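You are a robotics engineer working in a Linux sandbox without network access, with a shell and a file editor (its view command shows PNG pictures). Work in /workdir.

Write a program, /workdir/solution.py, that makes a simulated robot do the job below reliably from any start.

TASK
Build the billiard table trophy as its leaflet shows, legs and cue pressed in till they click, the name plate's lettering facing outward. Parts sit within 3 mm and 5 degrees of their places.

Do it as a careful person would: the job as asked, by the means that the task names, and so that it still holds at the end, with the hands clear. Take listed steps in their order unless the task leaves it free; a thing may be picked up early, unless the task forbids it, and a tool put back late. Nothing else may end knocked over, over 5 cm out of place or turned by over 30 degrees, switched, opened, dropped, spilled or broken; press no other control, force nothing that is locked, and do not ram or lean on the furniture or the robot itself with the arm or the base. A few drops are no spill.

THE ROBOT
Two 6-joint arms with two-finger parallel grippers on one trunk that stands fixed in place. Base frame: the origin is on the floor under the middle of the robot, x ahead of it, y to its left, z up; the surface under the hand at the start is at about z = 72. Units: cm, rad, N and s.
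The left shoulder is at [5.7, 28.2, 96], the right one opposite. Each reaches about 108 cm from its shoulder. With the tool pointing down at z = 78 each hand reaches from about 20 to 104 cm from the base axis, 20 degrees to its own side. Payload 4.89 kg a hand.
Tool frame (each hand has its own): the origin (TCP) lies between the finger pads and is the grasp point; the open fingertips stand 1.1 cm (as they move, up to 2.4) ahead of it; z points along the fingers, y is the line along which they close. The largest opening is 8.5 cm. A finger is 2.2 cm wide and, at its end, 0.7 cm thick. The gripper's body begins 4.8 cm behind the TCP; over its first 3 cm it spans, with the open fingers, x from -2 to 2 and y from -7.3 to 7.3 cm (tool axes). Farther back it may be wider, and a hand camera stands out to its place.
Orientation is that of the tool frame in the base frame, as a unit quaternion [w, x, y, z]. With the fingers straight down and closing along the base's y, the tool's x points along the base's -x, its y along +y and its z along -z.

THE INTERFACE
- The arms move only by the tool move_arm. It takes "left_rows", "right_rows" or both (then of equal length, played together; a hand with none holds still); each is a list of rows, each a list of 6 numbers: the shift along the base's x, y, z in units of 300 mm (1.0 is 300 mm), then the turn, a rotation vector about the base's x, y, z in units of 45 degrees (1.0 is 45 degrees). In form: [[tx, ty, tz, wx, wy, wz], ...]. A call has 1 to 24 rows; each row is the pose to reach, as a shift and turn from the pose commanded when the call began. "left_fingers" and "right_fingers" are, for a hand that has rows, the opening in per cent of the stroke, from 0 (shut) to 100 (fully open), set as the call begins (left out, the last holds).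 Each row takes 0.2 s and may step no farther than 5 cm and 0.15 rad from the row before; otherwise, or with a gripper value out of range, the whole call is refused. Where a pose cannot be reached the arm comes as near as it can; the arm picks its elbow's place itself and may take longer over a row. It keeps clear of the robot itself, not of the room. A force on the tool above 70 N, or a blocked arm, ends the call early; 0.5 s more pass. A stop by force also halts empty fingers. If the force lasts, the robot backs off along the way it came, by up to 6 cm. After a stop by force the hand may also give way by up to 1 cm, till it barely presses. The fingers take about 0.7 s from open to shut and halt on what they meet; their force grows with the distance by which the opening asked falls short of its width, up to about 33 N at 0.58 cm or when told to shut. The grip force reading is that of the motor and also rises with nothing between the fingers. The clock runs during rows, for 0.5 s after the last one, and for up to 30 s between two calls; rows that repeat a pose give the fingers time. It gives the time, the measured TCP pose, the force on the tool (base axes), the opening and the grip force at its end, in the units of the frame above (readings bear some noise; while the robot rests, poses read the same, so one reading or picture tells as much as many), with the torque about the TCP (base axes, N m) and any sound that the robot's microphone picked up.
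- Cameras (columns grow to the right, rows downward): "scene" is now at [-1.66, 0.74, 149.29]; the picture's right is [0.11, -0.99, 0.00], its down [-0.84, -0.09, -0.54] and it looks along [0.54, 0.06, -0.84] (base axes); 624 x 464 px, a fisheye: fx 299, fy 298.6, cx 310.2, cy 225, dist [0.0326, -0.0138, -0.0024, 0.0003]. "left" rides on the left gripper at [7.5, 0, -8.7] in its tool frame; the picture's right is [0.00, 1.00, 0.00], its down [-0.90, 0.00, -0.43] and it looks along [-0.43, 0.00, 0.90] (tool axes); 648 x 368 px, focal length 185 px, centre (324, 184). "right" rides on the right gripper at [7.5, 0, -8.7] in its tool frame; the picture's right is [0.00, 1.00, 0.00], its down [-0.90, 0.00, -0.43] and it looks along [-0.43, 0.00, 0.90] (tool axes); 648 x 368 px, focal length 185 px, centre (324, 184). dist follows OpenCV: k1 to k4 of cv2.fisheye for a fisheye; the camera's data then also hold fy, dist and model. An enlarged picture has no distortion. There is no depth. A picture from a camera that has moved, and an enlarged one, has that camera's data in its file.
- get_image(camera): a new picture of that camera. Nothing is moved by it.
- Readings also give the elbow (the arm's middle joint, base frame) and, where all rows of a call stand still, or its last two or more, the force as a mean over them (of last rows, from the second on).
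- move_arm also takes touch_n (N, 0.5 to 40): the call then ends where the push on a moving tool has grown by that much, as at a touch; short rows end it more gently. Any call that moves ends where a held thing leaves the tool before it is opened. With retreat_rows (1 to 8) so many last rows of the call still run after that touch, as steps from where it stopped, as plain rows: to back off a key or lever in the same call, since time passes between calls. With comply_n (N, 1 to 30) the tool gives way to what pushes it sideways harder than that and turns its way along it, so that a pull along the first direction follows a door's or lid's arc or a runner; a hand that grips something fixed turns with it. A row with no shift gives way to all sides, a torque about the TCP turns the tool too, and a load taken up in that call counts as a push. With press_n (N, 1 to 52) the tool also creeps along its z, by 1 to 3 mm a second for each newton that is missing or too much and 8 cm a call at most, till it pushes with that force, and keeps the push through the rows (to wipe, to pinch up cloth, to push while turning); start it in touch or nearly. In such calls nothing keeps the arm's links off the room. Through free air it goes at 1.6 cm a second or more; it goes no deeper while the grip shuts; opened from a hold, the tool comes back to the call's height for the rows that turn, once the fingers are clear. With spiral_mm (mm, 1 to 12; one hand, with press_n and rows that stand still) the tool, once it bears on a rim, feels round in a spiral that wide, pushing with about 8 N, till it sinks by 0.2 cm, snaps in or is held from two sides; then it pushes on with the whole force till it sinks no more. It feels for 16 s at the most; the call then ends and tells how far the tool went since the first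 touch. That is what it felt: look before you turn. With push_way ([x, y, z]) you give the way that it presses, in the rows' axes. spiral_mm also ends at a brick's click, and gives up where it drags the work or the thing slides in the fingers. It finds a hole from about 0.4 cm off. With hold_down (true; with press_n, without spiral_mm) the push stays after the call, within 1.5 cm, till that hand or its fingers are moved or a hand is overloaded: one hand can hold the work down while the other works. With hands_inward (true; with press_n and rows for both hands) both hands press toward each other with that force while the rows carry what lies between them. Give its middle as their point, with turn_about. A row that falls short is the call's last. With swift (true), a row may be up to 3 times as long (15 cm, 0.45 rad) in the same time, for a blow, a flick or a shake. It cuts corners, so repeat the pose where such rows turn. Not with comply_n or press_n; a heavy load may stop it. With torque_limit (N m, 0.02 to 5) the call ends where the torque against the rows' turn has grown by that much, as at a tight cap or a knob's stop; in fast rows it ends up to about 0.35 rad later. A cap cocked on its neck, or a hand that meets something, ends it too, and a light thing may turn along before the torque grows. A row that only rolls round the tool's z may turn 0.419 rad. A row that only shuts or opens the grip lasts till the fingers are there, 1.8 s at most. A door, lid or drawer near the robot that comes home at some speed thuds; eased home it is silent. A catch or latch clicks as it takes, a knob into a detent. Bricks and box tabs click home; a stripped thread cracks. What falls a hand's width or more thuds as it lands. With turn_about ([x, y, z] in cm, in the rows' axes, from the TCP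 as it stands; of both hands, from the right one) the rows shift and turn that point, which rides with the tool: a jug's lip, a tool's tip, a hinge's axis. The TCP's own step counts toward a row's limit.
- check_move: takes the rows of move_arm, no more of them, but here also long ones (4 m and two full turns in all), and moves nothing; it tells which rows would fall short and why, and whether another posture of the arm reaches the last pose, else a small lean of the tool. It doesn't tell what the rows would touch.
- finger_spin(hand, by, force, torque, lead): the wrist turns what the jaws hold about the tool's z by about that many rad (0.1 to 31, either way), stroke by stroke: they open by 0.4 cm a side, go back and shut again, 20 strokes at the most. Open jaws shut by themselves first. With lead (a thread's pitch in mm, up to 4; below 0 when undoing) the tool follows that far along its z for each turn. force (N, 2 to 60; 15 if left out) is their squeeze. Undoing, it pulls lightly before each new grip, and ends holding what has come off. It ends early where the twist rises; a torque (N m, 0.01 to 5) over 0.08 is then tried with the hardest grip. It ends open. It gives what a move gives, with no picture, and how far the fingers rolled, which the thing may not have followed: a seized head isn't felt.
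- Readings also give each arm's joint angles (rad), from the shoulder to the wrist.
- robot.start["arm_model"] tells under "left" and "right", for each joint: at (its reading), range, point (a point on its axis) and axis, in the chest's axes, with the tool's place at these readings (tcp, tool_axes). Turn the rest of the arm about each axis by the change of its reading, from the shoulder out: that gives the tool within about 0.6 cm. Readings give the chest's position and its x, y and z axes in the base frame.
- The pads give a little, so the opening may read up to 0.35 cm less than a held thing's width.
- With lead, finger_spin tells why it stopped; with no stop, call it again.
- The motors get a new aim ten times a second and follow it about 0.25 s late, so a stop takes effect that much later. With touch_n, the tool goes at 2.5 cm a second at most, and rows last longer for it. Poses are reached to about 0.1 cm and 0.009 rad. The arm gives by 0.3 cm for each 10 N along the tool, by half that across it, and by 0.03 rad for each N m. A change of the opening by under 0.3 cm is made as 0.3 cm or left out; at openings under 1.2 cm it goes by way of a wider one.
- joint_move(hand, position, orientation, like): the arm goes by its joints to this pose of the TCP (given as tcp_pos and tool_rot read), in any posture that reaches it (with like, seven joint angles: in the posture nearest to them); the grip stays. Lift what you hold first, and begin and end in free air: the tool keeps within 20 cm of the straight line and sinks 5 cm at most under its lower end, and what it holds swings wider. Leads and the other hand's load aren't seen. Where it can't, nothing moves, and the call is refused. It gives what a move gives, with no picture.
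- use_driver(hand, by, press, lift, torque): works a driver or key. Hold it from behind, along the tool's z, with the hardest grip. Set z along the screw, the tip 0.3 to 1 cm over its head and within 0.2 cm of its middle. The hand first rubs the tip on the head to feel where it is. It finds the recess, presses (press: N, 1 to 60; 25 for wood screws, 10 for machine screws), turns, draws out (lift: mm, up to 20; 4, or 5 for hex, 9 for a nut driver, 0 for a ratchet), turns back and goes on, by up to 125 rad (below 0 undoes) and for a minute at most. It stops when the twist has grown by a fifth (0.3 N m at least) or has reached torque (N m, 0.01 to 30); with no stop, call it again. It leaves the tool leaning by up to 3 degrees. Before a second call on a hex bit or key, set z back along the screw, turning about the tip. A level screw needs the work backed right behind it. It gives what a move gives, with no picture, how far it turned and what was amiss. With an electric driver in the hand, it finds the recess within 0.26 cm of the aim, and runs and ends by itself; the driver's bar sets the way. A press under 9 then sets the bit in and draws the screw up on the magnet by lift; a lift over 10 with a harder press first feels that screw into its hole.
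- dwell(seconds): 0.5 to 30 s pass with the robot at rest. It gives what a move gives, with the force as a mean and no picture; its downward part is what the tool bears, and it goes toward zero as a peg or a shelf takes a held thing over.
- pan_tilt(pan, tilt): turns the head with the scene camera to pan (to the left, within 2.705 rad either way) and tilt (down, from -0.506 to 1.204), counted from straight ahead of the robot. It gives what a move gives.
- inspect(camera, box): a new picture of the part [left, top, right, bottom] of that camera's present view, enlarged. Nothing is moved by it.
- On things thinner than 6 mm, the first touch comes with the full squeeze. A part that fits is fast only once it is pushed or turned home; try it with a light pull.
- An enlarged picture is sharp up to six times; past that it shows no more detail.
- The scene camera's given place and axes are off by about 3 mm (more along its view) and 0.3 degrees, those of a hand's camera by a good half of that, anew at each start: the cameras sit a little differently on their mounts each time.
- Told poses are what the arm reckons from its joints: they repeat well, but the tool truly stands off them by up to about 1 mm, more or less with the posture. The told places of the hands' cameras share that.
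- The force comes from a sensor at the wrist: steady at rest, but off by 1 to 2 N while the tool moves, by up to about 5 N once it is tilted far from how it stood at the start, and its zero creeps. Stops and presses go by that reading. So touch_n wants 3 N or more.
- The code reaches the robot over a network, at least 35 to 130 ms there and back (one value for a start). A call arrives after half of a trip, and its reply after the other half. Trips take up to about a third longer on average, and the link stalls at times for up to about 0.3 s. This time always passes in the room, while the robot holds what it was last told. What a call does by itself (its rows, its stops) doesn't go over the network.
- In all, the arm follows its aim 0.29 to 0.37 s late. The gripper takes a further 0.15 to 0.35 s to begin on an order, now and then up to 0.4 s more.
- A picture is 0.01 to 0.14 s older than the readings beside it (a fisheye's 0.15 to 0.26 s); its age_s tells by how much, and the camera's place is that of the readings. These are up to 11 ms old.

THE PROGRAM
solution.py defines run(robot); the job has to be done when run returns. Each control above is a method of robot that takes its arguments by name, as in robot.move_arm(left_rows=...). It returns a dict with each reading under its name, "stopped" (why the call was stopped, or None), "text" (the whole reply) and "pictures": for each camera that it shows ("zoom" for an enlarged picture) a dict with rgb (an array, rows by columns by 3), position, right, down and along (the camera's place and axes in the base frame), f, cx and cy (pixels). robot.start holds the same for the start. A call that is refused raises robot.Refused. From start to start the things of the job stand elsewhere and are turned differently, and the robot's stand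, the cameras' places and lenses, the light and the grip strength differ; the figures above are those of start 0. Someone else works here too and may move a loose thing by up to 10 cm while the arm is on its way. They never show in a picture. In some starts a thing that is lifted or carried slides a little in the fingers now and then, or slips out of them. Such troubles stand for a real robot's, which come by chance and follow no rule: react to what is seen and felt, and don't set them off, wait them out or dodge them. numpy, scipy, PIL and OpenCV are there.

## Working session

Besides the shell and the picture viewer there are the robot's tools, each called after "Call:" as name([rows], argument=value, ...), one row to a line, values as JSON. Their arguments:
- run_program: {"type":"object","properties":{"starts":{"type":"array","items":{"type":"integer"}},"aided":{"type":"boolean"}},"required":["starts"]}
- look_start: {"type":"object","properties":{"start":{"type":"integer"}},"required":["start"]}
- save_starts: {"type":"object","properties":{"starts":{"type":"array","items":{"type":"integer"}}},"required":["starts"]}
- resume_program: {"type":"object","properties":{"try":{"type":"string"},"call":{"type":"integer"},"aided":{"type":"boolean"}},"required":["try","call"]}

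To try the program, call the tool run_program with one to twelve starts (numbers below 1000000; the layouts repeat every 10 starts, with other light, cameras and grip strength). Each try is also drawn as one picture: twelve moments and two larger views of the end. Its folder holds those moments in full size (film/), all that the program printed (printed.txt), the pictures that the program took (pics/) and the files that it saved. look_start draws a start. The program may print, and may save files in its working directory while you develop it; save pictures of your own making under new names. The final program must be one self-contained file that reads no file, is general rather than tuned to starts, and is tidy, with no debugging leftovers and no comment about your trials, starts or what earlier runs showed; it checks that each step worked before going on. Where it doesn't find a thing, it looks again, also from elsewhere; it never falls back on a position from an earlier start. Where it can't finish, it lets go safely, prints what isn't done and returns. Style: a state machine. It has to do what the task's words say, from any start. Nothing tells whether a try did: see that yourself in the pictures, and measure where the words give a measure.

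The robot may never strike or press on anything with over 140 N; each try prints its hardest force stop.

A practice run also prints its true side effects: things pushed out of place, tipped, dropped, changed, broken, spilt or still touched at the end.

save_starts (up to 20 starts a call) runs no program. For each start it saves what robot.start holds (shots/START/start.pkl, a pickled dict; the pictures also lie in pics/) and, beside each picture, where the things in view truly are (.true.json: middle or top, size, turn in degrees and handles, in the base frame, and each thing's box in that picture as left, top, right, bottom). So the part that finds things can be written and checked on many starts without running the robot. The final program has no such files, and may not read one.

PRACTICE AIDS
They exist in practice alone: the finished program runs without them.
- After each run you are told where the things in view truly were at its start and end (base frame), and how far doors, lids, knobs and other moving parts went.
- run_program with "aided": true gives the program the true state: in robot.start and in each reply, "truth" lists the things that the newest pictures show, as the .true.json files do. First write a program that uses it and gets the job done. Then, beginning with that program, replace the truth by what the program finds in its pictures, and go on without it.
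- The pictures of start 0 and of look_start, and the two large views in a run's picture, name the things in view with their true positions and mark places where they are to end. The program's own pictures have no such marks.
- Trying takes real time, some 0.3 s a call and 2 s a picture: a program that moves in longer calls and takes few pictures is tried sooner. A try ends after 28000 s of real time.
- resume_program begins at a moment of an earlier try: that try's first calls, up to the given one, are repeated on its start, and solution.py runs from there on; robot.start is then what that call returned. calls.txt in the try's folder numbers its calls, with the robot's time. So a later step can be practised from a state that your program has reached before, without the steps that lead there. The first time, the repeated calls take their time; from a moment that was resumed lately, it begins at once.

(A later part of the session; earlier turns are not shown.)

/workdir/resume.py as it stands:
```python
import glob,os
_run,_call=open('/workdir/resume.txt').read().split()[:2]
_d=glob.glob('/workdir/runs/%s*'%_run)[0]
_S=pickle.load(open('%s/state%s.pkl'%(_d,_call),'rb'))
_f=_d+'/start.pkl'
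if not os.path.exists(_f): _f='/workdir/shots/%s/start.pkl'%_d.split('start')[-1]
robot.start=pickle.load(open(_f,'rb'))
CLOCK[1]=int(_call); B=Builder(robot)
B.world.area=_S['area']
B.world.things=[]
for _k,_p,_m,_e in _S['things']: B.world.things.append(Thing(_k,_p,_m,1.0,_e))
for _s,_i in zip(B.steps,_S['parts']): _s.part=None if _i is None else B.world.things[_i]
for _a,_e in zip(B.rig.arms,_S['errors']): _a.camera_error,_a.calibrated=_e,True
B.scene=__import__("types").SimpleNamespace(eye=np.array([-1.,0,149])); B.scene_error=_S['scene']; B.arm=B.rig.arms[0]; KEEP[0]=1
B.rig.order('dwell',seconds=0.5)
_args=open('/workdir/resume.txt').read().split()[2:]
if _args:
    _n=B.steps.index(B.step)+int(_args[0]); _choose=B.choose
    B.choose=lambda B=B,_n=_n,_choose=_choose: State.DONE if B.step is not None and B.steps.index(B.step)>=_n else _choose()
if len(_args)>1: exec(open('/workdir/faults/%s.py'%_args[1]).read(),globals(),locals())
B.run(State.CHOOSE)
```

```bash
cd /workdir; ls; cat resume.txt; wc -l src/*; cat build.sh; grep -n "def review" -A75 src/i_build.py
```

```text
__pycache__
at.py
build.sh
dbg.py
devlib.py
e1.py
e10.py
e11.py
e12.py
e13.py
e14.py
e15.py
e16.py
e17.py
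e18.py
e19.py
e2.py
e20.py
e21.py
e22.py
e23.py
e24.py
e25.py
e26.py
e27.py
e28.py
e29.py
e3.py
e30.py
e4.py
e5.py
e6.py
e7.py
e8.py
e9.py
ed.py
exp.py
faults
gmm.py
lg.sh
mc.py
montage.py
odd.py
ov.py
pics
pv.py
resume.py
resume.txt
runs
shapefit.py
shots
sim.py
solution.py
src
st.py
start0
t1.py
t10.py
t11.py
t12.py
t13.py
t14.py
t15.py
t16.py
t17.py
t18.py
t19.py
t2.py
t20.py
t21.py
t22.py
t23.py
t24.py
t25.py
t26.py
t27.py
t28.py
t29.py
t3.py
t30.py
t31.py
t32.py
t33.py
t34.py
t35.py
t36.py
t37.py
t38.py
t39.py
t4.py
t40.py
t41.py
t42.py
t43.py
t44.py
t5.py
t6.py
t7.py
t8.py
t9.py
t9.sh
train.py
v
xlib.py
035_start64 332 2 lift 1.6
    92 src/a_head.py
   338 src/b_shapes.py
   293 src/c_vision.py
   304 src/d_find.py
   124 src/e_world.py
   259 src/f_arm.py
   416 src/g_plan.py
    50 src/h_steps.py
   747 src/i_build.py
  2623 total
#!/bin/sh
# build.sh [final]
cd /workdir
if [ "$1" = final ]; then cat src/*.py | grep -v '# DBG$' > solution.py; else cat src/*.py > solution.py; fi
python3 -m py_compile solution.py && wc -l solution.py
710:    def review(self):
711-        self.view_from_above(self.arm, self.plinth.middle + 8 * Z, 10, 0, -15)
712-        view = self.arm.look(np.vstack([thing.points for thing in self.work]), tiles=2)
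713-        self.measure_work([view])
714-        for step in filter(lambda step: step.part, self.steps):
715-            part, others = step.part, self.world.but(step.part)
716-            there, moved = (judged(part.kind, part.pose, [view], sigma, others) for sigma in REVIEW_SLACKS)
717-            displaced = moved.merit > max(0.4, 1.25 * there.merit) and np.abs(step.misfit(moved.pose, part.pose)).max() > 0.3
718-            note('  review', step.name, there.merit, there.seen, step.misfit(there.pose, part.pose).ravel(), moved.merit, step.misfit(moved.pose, part.pose).ravel())  # DBG
719-            if displaced and part.kind not in TURNED:
720-                self.view_from_above(self.arm, part.middle, 7, 0, -20)
721-                self.part, self.tries, part.pose, step.part, step.home = part, 0, moved.pose, None, False
722-                return self.failed('has been displaced', State.CHECK)
723-            if there.seen > 0.5 and there.merit < 0.15:
724-                step.part = None
725-                return self.missed(part, 'no longer in its place')
726-        self.shaken = False
727-        return State.CHOOSE if self.step else State.DONE
728-
729-    def finish(self):
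730-        """Sets down what is still held, takes the hands clear and tells what is left undone."""
731-        for arm in self.rig.arms:
732-            try:
733-                if arm.loaded:
734-                    arm.loaded = False
735-                    arm.feel(raised(arm.pose, BENCH_Z - arm.pose[2, 3]), step=0.4)
736-                    self.let_go()
737-                self.follow(arm, arm.parked)
738-            except (Interrupted, self.rig.robot.Refused) as trouble:
739-                print(f'The {arm.name} hand is not parked: {trouble}')
740-        missing = [step.name for step in self.steps if step.part is None]
741-        print('Not done: ' + ', '.join(missing) if missing else 'The trophy is built.')
742-
743-
744-def run(robot):
745-    if 'arm_model' not in robot.start or robot.start['time_s'] > 1: return exec(open('/workdir/resume.py').read(), globals(), locals())  # DBG
746-    pickle.dump(dict(robot.start), open('start.pkl', 'wb'))  # DBG
747-    Builder(robot).run()
```

```bash
cd /workdir; rm -f resume.txt; cat t44.py; cat ed.py; cat src/h_steps.py; sed -n 1,92p src/a_head.py
```

```text
"""false alarms of the review, on the stored last views"""
from t39 import *
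import glob,os,re
worst=[]
for d in sorted(glob.glob('runs/02[79]*')+glob.glob('runs/03[35]*'))[int(sys.argv[1])::2]:
    run=d[5:]; log=open(d+'/log.txt').read()
    if '== REVIEW' not in log or not os.path.exists(d+'/start.pkl'): continue
    call=int(re.findall(r'(\d+) +[\d.]+ == REVIEW',log)[-1]); L=[l.split() for l in open(d+'/calls.txt')]
    ids=[int(l[0]) for l in L if int(l[0])>call and l[3]=='inspect'][:4]
    S=pickle.load(open(d+'/state%d.pkl'%call,'rb')); B=builder(run,call)
    pics=[load(picfile(run,i)) for i in ids]; p=C.merged(pics,pics[0]['f'])
    k=0 if 'left' in os.path.basename(picfile(run,ids[0])) else None
    rig=C.Rig(__import__('types').SimpleNamespace(start=pickle.load(open(d+'/start.pkl','rb'))))
    k=int(re.findall(r'pick (left|right)',log)[-1]=='right')
    tool=C.View(p,S['views'][k]).told@C.inv(rig.arms[k].mount); f,b,_=C.hand_shapes(8.5); h=f.solids+b.solids
    v=C.View(p,S['views'][k],S['errors'][k],C.Solids(tool@h.poses,h.halves+.08,h.kinds))
    ok=B.measure_work([v]); out=[]
    for step in B.steps:
        part=step.part; others=B.world.but(part)
        there,moved=(C.judged(part.kind,part.pose,[v],s,others) for s in C.REVIEW_SLACKS)
        m=np.abs(step.misfit(moved.pose,part.pose)).max()
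        if m>.3 and moved.merit>1.1*there.merit and part.kind not in C.TURNED: out.append('%s %.2f>%.2f s%.2f off%.1f'%(step.name,moved.merit,there.merit,there.seen,m))
    print(run,ok,out,flush=True)
def sub(f,a,b,n=1):
    f=f if '/' in f else [x for x in __import__('glob').glob('/workdir/src/*.py') if x.split('/')[-1].startswith(f)][0]
    s=open(f).read(); assert s.count(a)>=1,(f,a); assert n!=1 or s.count(a)==1,('many',f,a); open(f,'w').write(s.replace(a,b))
def between(f,a,b,new):
    """replaces from the start of a up to the start of b"""
    f=f if '/' in f else [x for x in __import__('glob').glob('/workdir/src/*.py') if x.split('/')[-1].startswith(f)][0]
    s=open(f).read(); assert s.count(a)==1,(f,a,s.count(a)); i=s.index(a); j=s.index(b,i+1) if b else len(s); open(f,'w').write(s[:i]+new+s[j:])
# ---------------------------------------------------------------------------- the leaflet

@dataclass(eq=False)
class Step:
    """One part of the trophy: its place on the plinth, and how far above that it starts to engage."""
    name: str
    kind: str
    seat: np.ndarray
    entry: float
    marks: tuple = ((0, 0, 0),)     # points of the part that must meet the work
    play: float = 0.15              # how far beside its place the part still finds its way in
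    part: Thing = None
    home: bool = False              # it has clicked, or was felt to be all the way down
    failures: int = 0
    states: int = 0                 # how many the machine has gone through for it

    def misfit(self, T, goal):
        """How far the marks of a part at this pose are from their places."""
        return carry(T, self.marks) - carry(goal, self.marks)


@lru_cache(maxsize=1)
def assembly(*steps):
    """The model of the plinth with these steps done."""
    shape = Shape().add(SHAPES['plinth'], np.eye(4))
    for step in steps:
        if step.kind not in BALLS:
            shape.add(SHAPES[step.kind], step.seat)
    shape.tag = len(steps) - 1  # DBG
    return shape.done()


def leaflet_steps():
    middle, beam_level, slate_level, rail_level = 1.4, 6.6, 8.2, 9.1
    steps = [Step(f'{depth} {side} leg', 'leg', flat(x, y, 1.4), 1.2)
             for (x, y), (depth, side) in zip(LEG_HOLES, product(('rear', 'front'), ('left', 'right')))]
    steps += [Step(f'{name} beam', 'beam', flat(0, y, beam_level), 1.0, ((-6.6, 0, 0), (6.6, 0, 0)))
              for name, y in (('rear', 5.8), ('front', -3.0))]
    steps += [Step(f'{name} slate', 'end slate', flat(x, middle, slate_level, yaw), 2.2, ((2.2, -4.4, 0), (2.2, 4.4, 0)))
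              for name, x, yaw in (('left', -6, np.pi), ('right', 6, 0))]
    steps += [Step('middle slate', 'middle slate', flat(0, middle, slate_level), 0.9, ((0, -4.4, 0), (0, 4.4, 0)))]
    steps += [Step(f'{name} rail', 'short rail', flat(x, middle, rail_level, yaw), 1.3, ((-4.4, 0, 0), (4.4, 0, 0)))
              for name, x, yaw in (('left', -8.2, -np.pi / 2), ('right', 8.2, np.pi / 2))]
    steps += [Step(f'{name} rail', 'long rail', flat(0, y, rail_level, yaw), 0.7, ((-8.2, 0, 0.7), (8.2, 0, 0.7)))
              for name, y, yaw in (('rear', 5.8, np.pi), ('front', -3.0, 0))]
    steps += [Step(kind, kind, flat(x, y, rail_level + 0.85), 0.9) for kind, x, y in zip(BALLS, (-5, 0, 5), (2.8, middle, 0))]
    steps += [Step('cue', 'cue', flat(*CUE_HOLE, 1.4), 1.2)]
    return steps + [Step('name plate', 'plate', flat(0, SLOT_Y, 1.2), 1.4, ((-3, 0, 0), (3, 0, 0)), 0.045)]


"""Builds the billiard table trophy with two arms.

Lengths are in cm and angles in rad.  A pose is a 4 x 4 matrix.  Every thing on the bench has a
small solid model; the models are found in the pictures by colour and fitted to the edges there,
and the same models tell which grips and paths are free.
"""
from dataclasses import dataclass, field
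from enum import Enum, auto
from functools import cached_property, lru_cache
from itertools import combinations, groupby, islice, product, takewhile

import cv2
import numpy as np
from scipy.ndimage import maximum_filter1d
from scipy.optimize import least_squares, linprog
from scipy.spatial.transform import Rotation

BENCH_Z = 72.0
X, Y, Z = np.eye(3)
deg = np.radians
CLOCK, KEEP = [0, 0], [0]  # DBG
import time, pickle  # DBG
np.set_printoptions(precision=2, suppress=True, linewidth=200)  # DBG
def note(*a): open('log.txt', 'a').write('%3d %5.1f ' % (CLOCK[1], CLOCK[0]) + ' '.join('%.2f' % x if isinstance(x, (float, np.floating)) else ps(x) if getattr(x, 'shape', 0) == (4, 4) else str(x) for x in a) + '\n')  # DBG
def ps(T): return '(%.2f %.2f %.2f | %.1f %.1f %.1f)' % (*T[:3, 3], *Rotation.from_matrix(T[:3, :3]).as_euler('xyz', degrees=True))  # DBG


# ---------------------------------------------------------------------------- poses

def pose(place=(0, 0, 0), turn=(0, 0, 0)):
    """The pose with this place and this rotation vector."""
    T = np.eye(4)
    T[:3, :3] = Rotation.from_rotvec(turn).as_matrix()
    T[:3, 3] = place
    return T


def flat(x, y, z, yaw=0.0):
    return pose((x, y, z), (0, 0, yaw))


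def inv(T):
    out = np.eye(4)
    out[:3, :3] = T[:3, :3].T
    out[:3, 3] = -T[:3, :3].T @ T[:3, 3]
    return out


def carry(T, points):
    return np.asarray(points, float) @ T[:3, :3].T + T[:3, 3]


def turn_of(T):
    return Rotation.from_matrix(T[:3, :3]).as_rotvec()


def yaw_of(T):
    return np.arctan2(T[1, 0], T[0, 0])


def shifted(T, shift):
    return pose(shift) @ T


def raised(T, height):
    return shifted(T, height * Z)


def unit(v):
    v = np.asarray(v, float)
    return v / np.maximum(np.linalg.norm(v, axis=-1, keepdims=True), 1e-9)


def dot(a, b):
    return np.einsum('...k,...k->...', a, b)


def gap_between(A, B):
    """Distance and angle between two poses."""
    return np.linalg.norm(A[:3, 3] - B[:3, 3]), np.linalg.norm(turn_of(A @ inv(B)))


def change_between(A, B):
    """How far two poses differ, as the shift of a point some way out."""
    return np.dot(gap_between(A, B), [1, 8])


def frange(low, high, step):
    """Evenly spread values from low to high, no farther apart than step."""
    return np.linspace(low, high, int(np.ceil(abs(high - low) / step - 1e-9)) + 1)
```

```bash
cd /workdir; sed -n 1,380p src/i_build.py
```

```text
# ---------------------------------------------------------------------------- the job

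class State(Enum):
    SURVEY = auto()         # find the things with the head's camera
    CALIBRATE = auto()      # measure how the hands' cameras sit
    CHOOSE = auto()         # plan the next part's grip, or clear the way for it
    SEARCH = auto()         # look for a missing part with a hand's camera
    STUDY = auto()          # look from two sides at a part that may have fallen
    APPROACH = auto()       # measure the part from close by
    NUDGE = auto()          # push a hemmed-in part to where it can be gripped
    GRASP = auto()
    TURN_OVER = auto()      # pass a toppled part to the other hand, a quarter turn further
    CARRY = auto()
    ALIGN = auto()          # measure the held part against the work
    INSERT = auto()
    RELEASE = auto()
    PRESS = auto()
    CHECK = auto()          # measure the part in its place
    SET_ASIDE = auto()      # lay the held part on a spare place
    RECOVER = auto()        # after a slip or a knock
    REVIEW = auto()         # look over all that has been built
    DONE = auto()


HEAD_AIM = (0.08, 0.82)
SURVEY_TILES = [(90, 60, 470, 440)] + [(u, v, u + 124, v + 124) for v in (240, 128) for u in (126, 354, 240)]
MOST_FAILURES, MOST_STATES = 18, 200        # for one part
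GRIP_STORIES = [
    # how far a held part may have moved along and about the tool's axes, and how much that is favoured
    ([0.05, 0.1, 0.05, 0.015, 0.008, 0.015], 1.15),
    ([0.5, 0.1, 0.5, 0.015, 0.01, 0.015], 1.07),
    ([0.7, 0.1, 0.7, 0.03, 0.15, 0.03], 1.0),
]
REVIEW_SLACKS = [0.1, 0.1, 0.1, 0.01, 0.01, 0.01], [0.3, 0.3, 0.6, 0.06, 0.06, 0.04]
CUE_SLIDE = 4.5         # the cue can slide so far down in the fingers and still be held, so it is carried that much higher
TRIES = [(0, 0), (0, 0), (1, 0), (-1, 0), (2, 0), (-2, 0), (0, 1), (0, -1), (3, 0), (-3, 0)]


class Builder:
    """The state machine: each state is a method that does its work and names the next state."""

    def __init__(self, robot):
        self.rig, self.world, self.steps = Rig(robot), World(), leaflet_steps()
        self.scene_error = np.eye(4)
        self.scene = self.arm = self.part = self.pick = self.place = None
        self.spots = []                     # where to look for a missing part
        self.vantages = []                  # from where it has been looked for
        self.aside = False                  # the part is taken only to get it out of the way
        self.shaken = False                 # the work may have been disturbed since it was last looked over
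        self.tries = 0

    def run(self, state=State.SURVEY):
        while state is not State.DONE and (self.step or self.steps[-1]).states < MOST_STATES:
            (self.step or self.steps[-1]).states += 1
            note('==', state.name, self.step.name if self.step and state is State.CHOOSE else '')  # DBG
            if state is State.CHOOSE and self.plinth.exact: pickle.dump(dict(area=self.world.area, things=[(t.kind, t.pose, t.merit, t.exact) for t in self.world.things], parts=[self.world.things.index(s.part) if s.part else None for s in self.steps], errors=[a.camera_error for a in self.rig.arms], scene=self.scene_error, bench=self.rig.bench, views=[a.first_view.bench for a in self.rig.arms]), open('state%d.pkl' % CLOCK[1], 'wb'))  # DBG
            try:
                state = getattr(self, state.name.lower())()
            except (Interrupted, self.rig.robot.Refused) as trouble:
                state = self.failed(trouble, State.RECOVER)
        self.finish()

    # ---- what is known

    @property
    def step(self):
        return next((step for step in self.steps if step.part is None), None)

    @property
    def plinth(self):
        return self.world.named('plinth')[0]

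    @property
    def work(self):
        return self.world.named('plinth') + [step.part for step in self.steps if step.part]

    @property
    def goal(self):
        return self.plinth.pose @ self.step.seat

    @property
    def fallen(self):
        """The kinds that may have been dropped or knocked over."""
        return {self.part.kind, (self.step or self.part).kind} if self.part else ()

    @property
    def undoable(self):
        """The last step done whose part is not pressed in."""
        return next((step for step in reversed(self.steps) if step.part and step.kind not in TURNED), None)

    def on_plinth(self, thing):
        return support_level(thing, [self.plinth]) > BENCH_Z

    def loose(self, *kinds):
        kinds = kinds or {step.kind for step in self.steps}
        return [thing for thing in self.world.named(*kinds) if thing not in self.work]

    def failed(self, why, state):
        """Counts a failure, and names the state that deals with it, or the way out after too many."""
        step = self.step or self.steps[-1]
        print(f'{step.name}: {why}')
        note('!!', why)  # DBG
        step.failures += 1
        if step.failures <= MOST_FAILURES:
            return state
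        loaded = self.arm is not None and self.arm.loaded and self.arm.holding
        return State.SET_ASIDE if loaded and step.failures <= MOST_FAILURES + 2 else State.DONE

    def missed(self, thing, why):
        """Strikes out a thing that is not where it should be, and has it searched for round there."""
        self.world.things.remove(thing)
        self.spots = [thing.middle]
        return self.failed(why, State.SEARCH)

    # ---- measuring

    def move_work(self, T):
        if self.place:
            self.place.goal = T @ inv(self.plinth.pose) @ self.place.goal
        self.plinth.pose = T
        for step in self.steps:
            if step.part:
                step.part.pose = T @ step.seat

    def measure_work(self, views):
        shape = assembly(*[step for step in self.steps if step.part])
        guess = flat(*self.plinth.pose[:2, 3], BENCH_Z, yaw_of(self.plinth.pose))
        for slack in (0.3, 1.5):
            sigma = [slack, slack, 0.08, 0.003, 0.003, slack / 20]
            fit = fit_shape(shape, guess, views, sigma, solids_of(self.world.but(*self.work)))
            note('  work q', fit.quality, 'moved', (inv(self.plinth.pose) @ fit.pose))  # DBG
            if fit.quality > 0.6:
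                self.move_work(fit.pose)
                return True
        return False

    def find_work(self):
        """Looks for the work round its place, in case that the plinth has been moved with all that stands on it."""
        shape, blockers = assembly(*[step for step in self.steps if step.part]), solids_of(self.world.but(*self.work))
        spots = bench_grid(self.plinth.pose[:2, 3] + [[-9], [9]], 3.0).reshape(-1, 3)
        fits = [fit_shape(shape, flat(*spot, yaw_of(self.plinth.pose)), [self.scene], [1.5, 1.5, 0.08, 0.003, 0.003, 0.15], blockers)
                for spot in spots]
        found = max(fits, key=lambda fit: fit.quality)
        note('  plinth', found.pose, found.quality)  # DBG
        if found.quality > 0.55:
            self.move_work(found.pose)
        self.plinth.doubted = False

    def measure_loose(self, thing, views, tilted=True):
        """Measures a thing from close by: as lying where it was found or, if that fits badly, as raised or tilted."""
        others, swing = self.world.but(thing), 1.2 / thing.shape.size
        fits = [judged(thing.kind, thing.pose, views, [slack, slack, 0.06, 0.004, 0.004, slack * swing], others) for slack in (0.15, 0.5)]
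        found = max(fits, key=lambda fit: fit.merit)
        if thing.kind in BALLS:
            found.pose = ball_at_rest(found, views[0].eye, self.world.obstacles(thing))
        elif tilted:
            turned = judged(thing.kind, half_turned(found), views, [0.3, 0.3, 0.06, 0.004, 0.004, 0.3 * swing], others)
            note('  turned', turned.merit / max(found.merit, 0.01))  # DBG
            found = turned if turned.merit > 1.2 * found.merit else found
            free = judged(thing.kind, found.pose, views, [0.4, 0.4, 0.35, 0.06, 0.06, 0.5 * swing], others)
            note('  near', thing.kind, found.pose, 'merit', found.merit, 'moved', found.middle - thing.middle, 'free', free.merit, free.middle - found.middle)  # DBG
            propped = solids_of(others).clearance(Shape.rows(free.points, [0])) < 0.4
            found = free if free.merit > (1.1 if propped else 1.4) * found.merit else found
        if thing.kind in BALLS: note('  near', thing.kind, found.pose, 'merit', found.merit, 'moved', found.middle - thing.middle)  # DBG
        if found.merit > 0.35:
            thing.pose, thing.exact = found.pose, True
        return found.merit > 0.35

    def still_there(self, arm):
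        """Whether the part between the open fingers lies as it did when the grip was planned."""
        part = self.part
        view = arm.look(part.points, 1.5)
        found = judged(part.kind, part.pose, [view], [0.2, 0.2, 0.1, 0.02, 0.02, 0.02], self.world.but(part))
        note('  there', found.merit, found.seen, found.middle - part.middle)  # DBG
        return found.seen < 0.25 or (found.merit > 0.3 and np.linalg.norm(found.middle - part.middle) < 0.5)

    def measure_held(self, swung=True):
        """Brings the held part's pose in the hand up to date; gives the view if it showed the part.

        With swung, a part that fits badly is also sought as turned far round between the pads.
        """
        arm, part, others = self.arm, self.part, self.world.but(self.part)
        part.pose = arm.pose @ self.pick.held
        frame = arm.pose @ pose((0, 0, tip_ahead(arm.width) - 0.6))
        view = arm.look(part.points, 1.5)
        fits = [judged(part.kind, part.pose, [view], sigma, others, frame) for sigma, _ in GRIP_STORIES]
        found = fits[np.argmax([fit.merit * favour for fit, (_, favour) in zip(fits, GRIP_STORIES)])]
        note('  held', fits.index(found), np.array([f.merit for f in fits]), inv(frame) @ found.pose @ inv(part.pose) @ frame)  # DBG
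        if found.merit < 0.55 and swung:
            wide = arm.look(part.points, 4.5)
            swings = [0] if part.kind in BALLS else deg(np.arange(-56, 57, 14))
            guesses = [frame @ pose(turn=(0, swing, 0)) @ inv(frame) @ part.pose for swing in swings]
            fits = [judged(part.kind, guess, [wide], [0.8, 0.15, 0.8, 0.07, 0.1, 0.07], others, frame) for guess in guesses]
            best = max(fits, key=lambda fit: fit.merit * (not overlaps(fit, others)) * (1 - 0.2 * gap_between(fit.pose, part.pose)[1]))
            note('  wide', np.array([f.merit for f in fits]), inv(frame) @ best.pose @ inv(part.pose) @ frame)  # DBG
            if best.merit > 1.2 * found.merit and change_between(best.pose, found.pose) > 0.5:
                view = arm.look(best.points, 1.5)
                found = judged(part.kind, best.pose, [view], [0.3, 0.1, 0.3, 0.03, 0.05, 0.03], others, frame)
                note('  held again', found.merit, inv(frame) @ found.pose @ inv(part.pose) @ frame)  # DBG
        if found.merit < 0.35:
            arm.grip()
            return None
        part.pose, self.pick.held = found.pose, inv(arm.pose) @ found.pose
        return view

    def gauge(self, swung=True):
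        """Measures the held part and, from the same place, the work."""
        view = self.measure_held(swung)
        if view is not None:
            wide = self.arm.look(np.vstack([self.part.points, self.plinth.points]), 0.5)
            self.plinth.doubted = not self.measure_work([wide, view])
        return view is not None and not self.plinth.doubted

    # ---- ways through the air

    def travel(self, arm, goal, width=None):
        """Takes the hand to the goal, the other one having made room."""
        if not arm.other.loaded and gap_between(arm.other.pose, arm.other.parked)[0] > 2:
            self.follow(arm.other, arm.other.parked)
        self.follow(arm, goal, width)

    def follow(self, arm, goal, width=None):
        points = carry(self.pick.held, self.part.shape.points[::3]) if arm.loaded else np.zeros((0, 3))
        widths = [arm.width] if width is None else frange(arm.width, width, 3.0)
        hand = [hand_points(opening) for opening in set(np.round(widths, 1))]
        load = np.vstack(hand + [np.column_stack([points, 0.12 * np.linalg.norm(points, axis=1)])])
        obstacles = self.world.obstacles(self.part if arm.loaded else None) + arm.other.bulk
        corners, lack = route(arm, arm.pose, goal, load, obstacles)
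        if arm.loaded and self.part.kind == 'cue':
            corners = [within_reach(arm, raised(T, CUE_SLIDE)) for T in (arm.pose, *corners)] + [goal]
        if lack > 0.5: note('  route', len(corners), 'top', max(c[2, 3] for c in corners), 'lack', lack, goal)  # DBG
        poses = arm.through(corners, 3.5 if not arm.loaded else 1.5 if self.part.kind in BALLS else 2.5)
        for tight, rows in groupby(poses, lambda T: room_for(arm, T, load, obstacles)[0] < 0.6):
            arm.go(list(rows), width, **({'touch_n': 8.0} if tight else {}))

    def lookout(self, arm, tool, width):
        """The tool's pose, raised till the hand is well clear."""
        obstacles = self.world.obstacles()
        for height in range(25):
            T = within_reach(arm, raised(tool, height))
            if obstacles.clearance(hand_balls(arm, T, width)) > 1.2:
                break
        return T

    def overlook(self, arm, spot, height, spin=0, tilt=0):
        """A pose of the open hand in which its camera looks down on the spot."""
        yaw = deg(spin) - arm.posture(oriented(spot, 0)).spin
        return self.lookout(arm, oriented(spot, yaw) @ pose(turn=(0, deg(tilt), 0)) @ pose((-2, 0, -height)), STROKE)

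    def view_from_above(self, arm, *where):
        self.travel(arm, self.overlook(arm, *where), STROKE)

    def outlooks(self, spot):
        """The arms and poses for a look at the spot, each with a small cost."""
        for arm, spin, tilt in product(self.rig.arms, (0, -70, 70, -140, 140), (0, 25)):
            tool = self.overlook(arm, spot, 14, spin, tilt)
            far = 0.01 * np.linalg.norm(carry(tool, CAMERA) - spot) + 0.003 * abs(spot[1] - arm.shoulder[1])
            yield arm, tool, far + 0.0004 * abs(spin) + 0.002 * tilt + (not arm.posture(tool).reached)

    def vantage(self, spot, area):
        """The arm and pose that show the most of the area, above all of what no camera has had in sight."""
        points, obstacles = bench_grid(area, 2.0).reshape(-1, 3) + Z, self.world.obstacles().near(spot, 40)
        weight = (obstacles.distances(points).min(0) > 0.5) * (1 + 4.0 * obstacles.hide(points, self.scene.eye))
        weight *= np.exp(-np.linalg.norm(points - spot, axis=1) / 10)
        for arm, tool in self.vantages:
            weight[arm.in_sight(tool, points, obstacles)] *= 0.3
        weight /= weight.sum() + 1e-9
        options = [(weight @ arm.in_sight(tool, points, obstacles) - cost, arm, tool) for arm, tool, cost in self.outlooks(spot)]
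        return max(options, key=lambda option: option[0])[1:]

    def two_sides(self, thing):
        """An arm, and two of its poses that show the thing well from different sides."""
        points, obstacles = thing.points[::4], self.world.obstacles(thing).near(thing.middle, 40)
        looks = [(arm, tool, arm.in_sight(tool, points, obstacles).mean() - cost, unit(carry(tool, CAMERA) - thing.middle))
                 for arm, tool, cost in self.outlooks(thing.middle)]
        options = [(worth + more + min(np.linalg.norm(sight - second_sight), 0.6), arm, (tool, second))
                   for (arm, tool, worth, sight), (other, second, more, second_sight) in combinations(looks, 2) if other is arm]
        return max(options, key=lambda option: option[0])[1:]

    def take(self, pick):
        """Goes in to the part and closes the fingers on it; where that fails, backs off again and tells why."""
        arm = pick.arm
        self.travel(arm, pick.backed(4.5), pick.opening)
        if not arm.feel(pick.backed(1.5), step=0.4):
            arm.settle(pick.backed(1.5))
            arm.feel(pick.tool)
        there = gap_between(arm.pose, pick.tool)[0] < 0.3
        moved = there and not self.still_there(arm)
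        if there and not moved:
            arm.grip(0)
            note('  down', inv(pick.tool) @ arm.pose, 'width', arm.width, pick.width, arm.reading('grasp_force'), arm.reading('ft_force'))  # DBG
            if arm.holding and abs(arm.width - pick.width) < 0.3:
                pick.held = shifted(pick.held, -(inv(pick.tool) @ arm.pose)[:3, 3] * [1, 0, 1])
                self.arm, self.pick, arm.loaded, arm.misses = arm, pick, True, []
                return None
            arm.grip(pick.opening)
        note('  short', inv(pick.tool) @ arm.pose)  # DBG
        arm.move(pick.backed(2), pick.backed(4.5), step=1.0)
        arm.misses.append(pick.tool)
        return 'it has been moved' if moved else 'no grip'

    def let_go(self):
        """Opens the fingers just enough, and draws them up clear of the part."""
        arm, part = self.arm, self.part
        arm.loaded = part.exact = False
        arm.grip(released(arm.width))
        arm.move(raised(arm.pose, max(4.5, part.points[:, 2].max() - arm.pose[2, 3] + 3.5)), step=0.6)

    # ---- planning

    def cheapest(self, parts, goals, arms=None, *left_out):
        """The best pick of any of the parts, for the goals or, with none given, for a spare place."""
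        best = None
        for part in parts:
            if not covered(part, self.world.but(part, *self.work, *left_out)):
                best = best_pick(arms or self.rig.arms, part, goals or self.spare_places(part),
                                 self.world.obstacles(part, *left_out), best.cost if best else np.inf) or best
        return best

    def clearing(self, parts):
        """A pick that frees one of the parts or its place: of a loose thing in the way, or of the part itself."""
        for count, part in product((1, 2, 4), parts):
            goals = [self.goal] * (part.kind == self.step.kind and not part.toppled)
            points = np.vstack([part.points] + [Thing(part.kind, goal).points for goal in goals])
            others = [other for other in self.loose() if other is not part and other.kind not in ('cue', 'plate')]
            others = sorted(others, key=lambda other: other.solids.distances(points).min())[:4]
            for group in [[other] for other in others] if count == 1 else [others[:count]]:
                pick = self.cheapest([part], goals, None, *group) and self.cheapest(group, None)
                if pick:
                    return pick
        return self.cheapest(parts, None) or next(filter(None, map(self.nudging, parts)), None)

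    def nudging(self, part, arms=None):
        return None if part.kind in BALLS else best_nudge(arms or self.rig.arms, part, self.world.obstacles(part), self.world.area)

    def spare_places(self, thing):
        """Poses in which the thing can wait: a ball in a hole of the holder, all else on a free part of the bench."""
        others = solids_of(self.world.but(thing, *self.world.named('holder')))
        seats = [seat.pose for _, seat in self.world.seats(thing.kind)
                 if thing.kind in BALLS and others.distances(seat.middle[None]).min() > 2.5]
        places = bench_grid([self.world.area[0] + 12, (80, 45)], 4.0).reshape(-1, 3)
        room = solids_of(self.world.but(thing)).distances(places + Z).min(0)
        fitness = np.minimum(room, thing.shape.size + 7) - 0.04 * np.linalg.norm(places - thing.middle, axis=1)
        turns = ROLLS if thing.kind in ONE_WAY_UP else LIES.get(thing.kind, [UPRIGHT])
        rests = [resting(thing.kind, turn) for turn in turns]
        return seats or [flat(*places[fitness.argmax()], yaw) @ rest for rest in rests for yaw in np.arange(8) * deg(45)]

    def aim(self, height):
        """The tool's pose that has the part so far above its place, or beside it after a failed try."""
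        tool = self.place.tool(self.pick.held, height)
        across = unit(tool[:3, 1] * [1, 1, 0])
        return shifted(tool, self.step.play * np.dot(TRIES[self.tries], [np.cross(Z, across), across]))

    def height_left(self):
        """How far the held part is above where it is let go."""
        return self.step.misfit(self.arm.pose @ self.pick.held, self.place.goal)[:, 2].max() - self.place.drop

    # ---- the states

    def survey(self):
        for arm in self.rig.arms:
            if self.world.things:
                self.follow(arm, arm.parked)
            else:
                arm.move(raised(arm.pose, arm.parked[2, 3] - arm.pose[2, 3]), arm.parked)
        self.rig.order('pan_tilt', pan=HEAD_AIM[0], tilt=HEAD_AIM[1])
        self.rig.order('dwell', seconds=0.5)
        tiles = [self.rig.enlarged('scene', box) for box in SURVEY_TILES]
        self.scene = View(merged(tiles, 1400), self.rig.bench, self.scene_error)
        if not self.world.things:
            self.world.area = bench_area(self.scene)
        if any(thing.doubted for thing in self.world.named('plinth')):
            self.find_work()
        self.world.forget_moved(self.scene, self.world.but(*self.work))
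        known = list(self.world.things)  # DBG
        doubtful = self.world.discover(self.scene, self.world.area, fallen=self.fallen)
        note('  ', ' '.join('%s(%.0f %.0f %.0f)%.0f' % (t.kind[:2] + t.kind[-1], *t.middle, 100 * t.merit) for t in self.world.but(*known)))  # DBG
        KEEP[0] = 1  # DBG
        self.spots = [thing.middle for thing in doubtful if self.step and thing.kind == self.step.kind][:4]
        self.spots += self.world.sweep(self.scene.eye)
```

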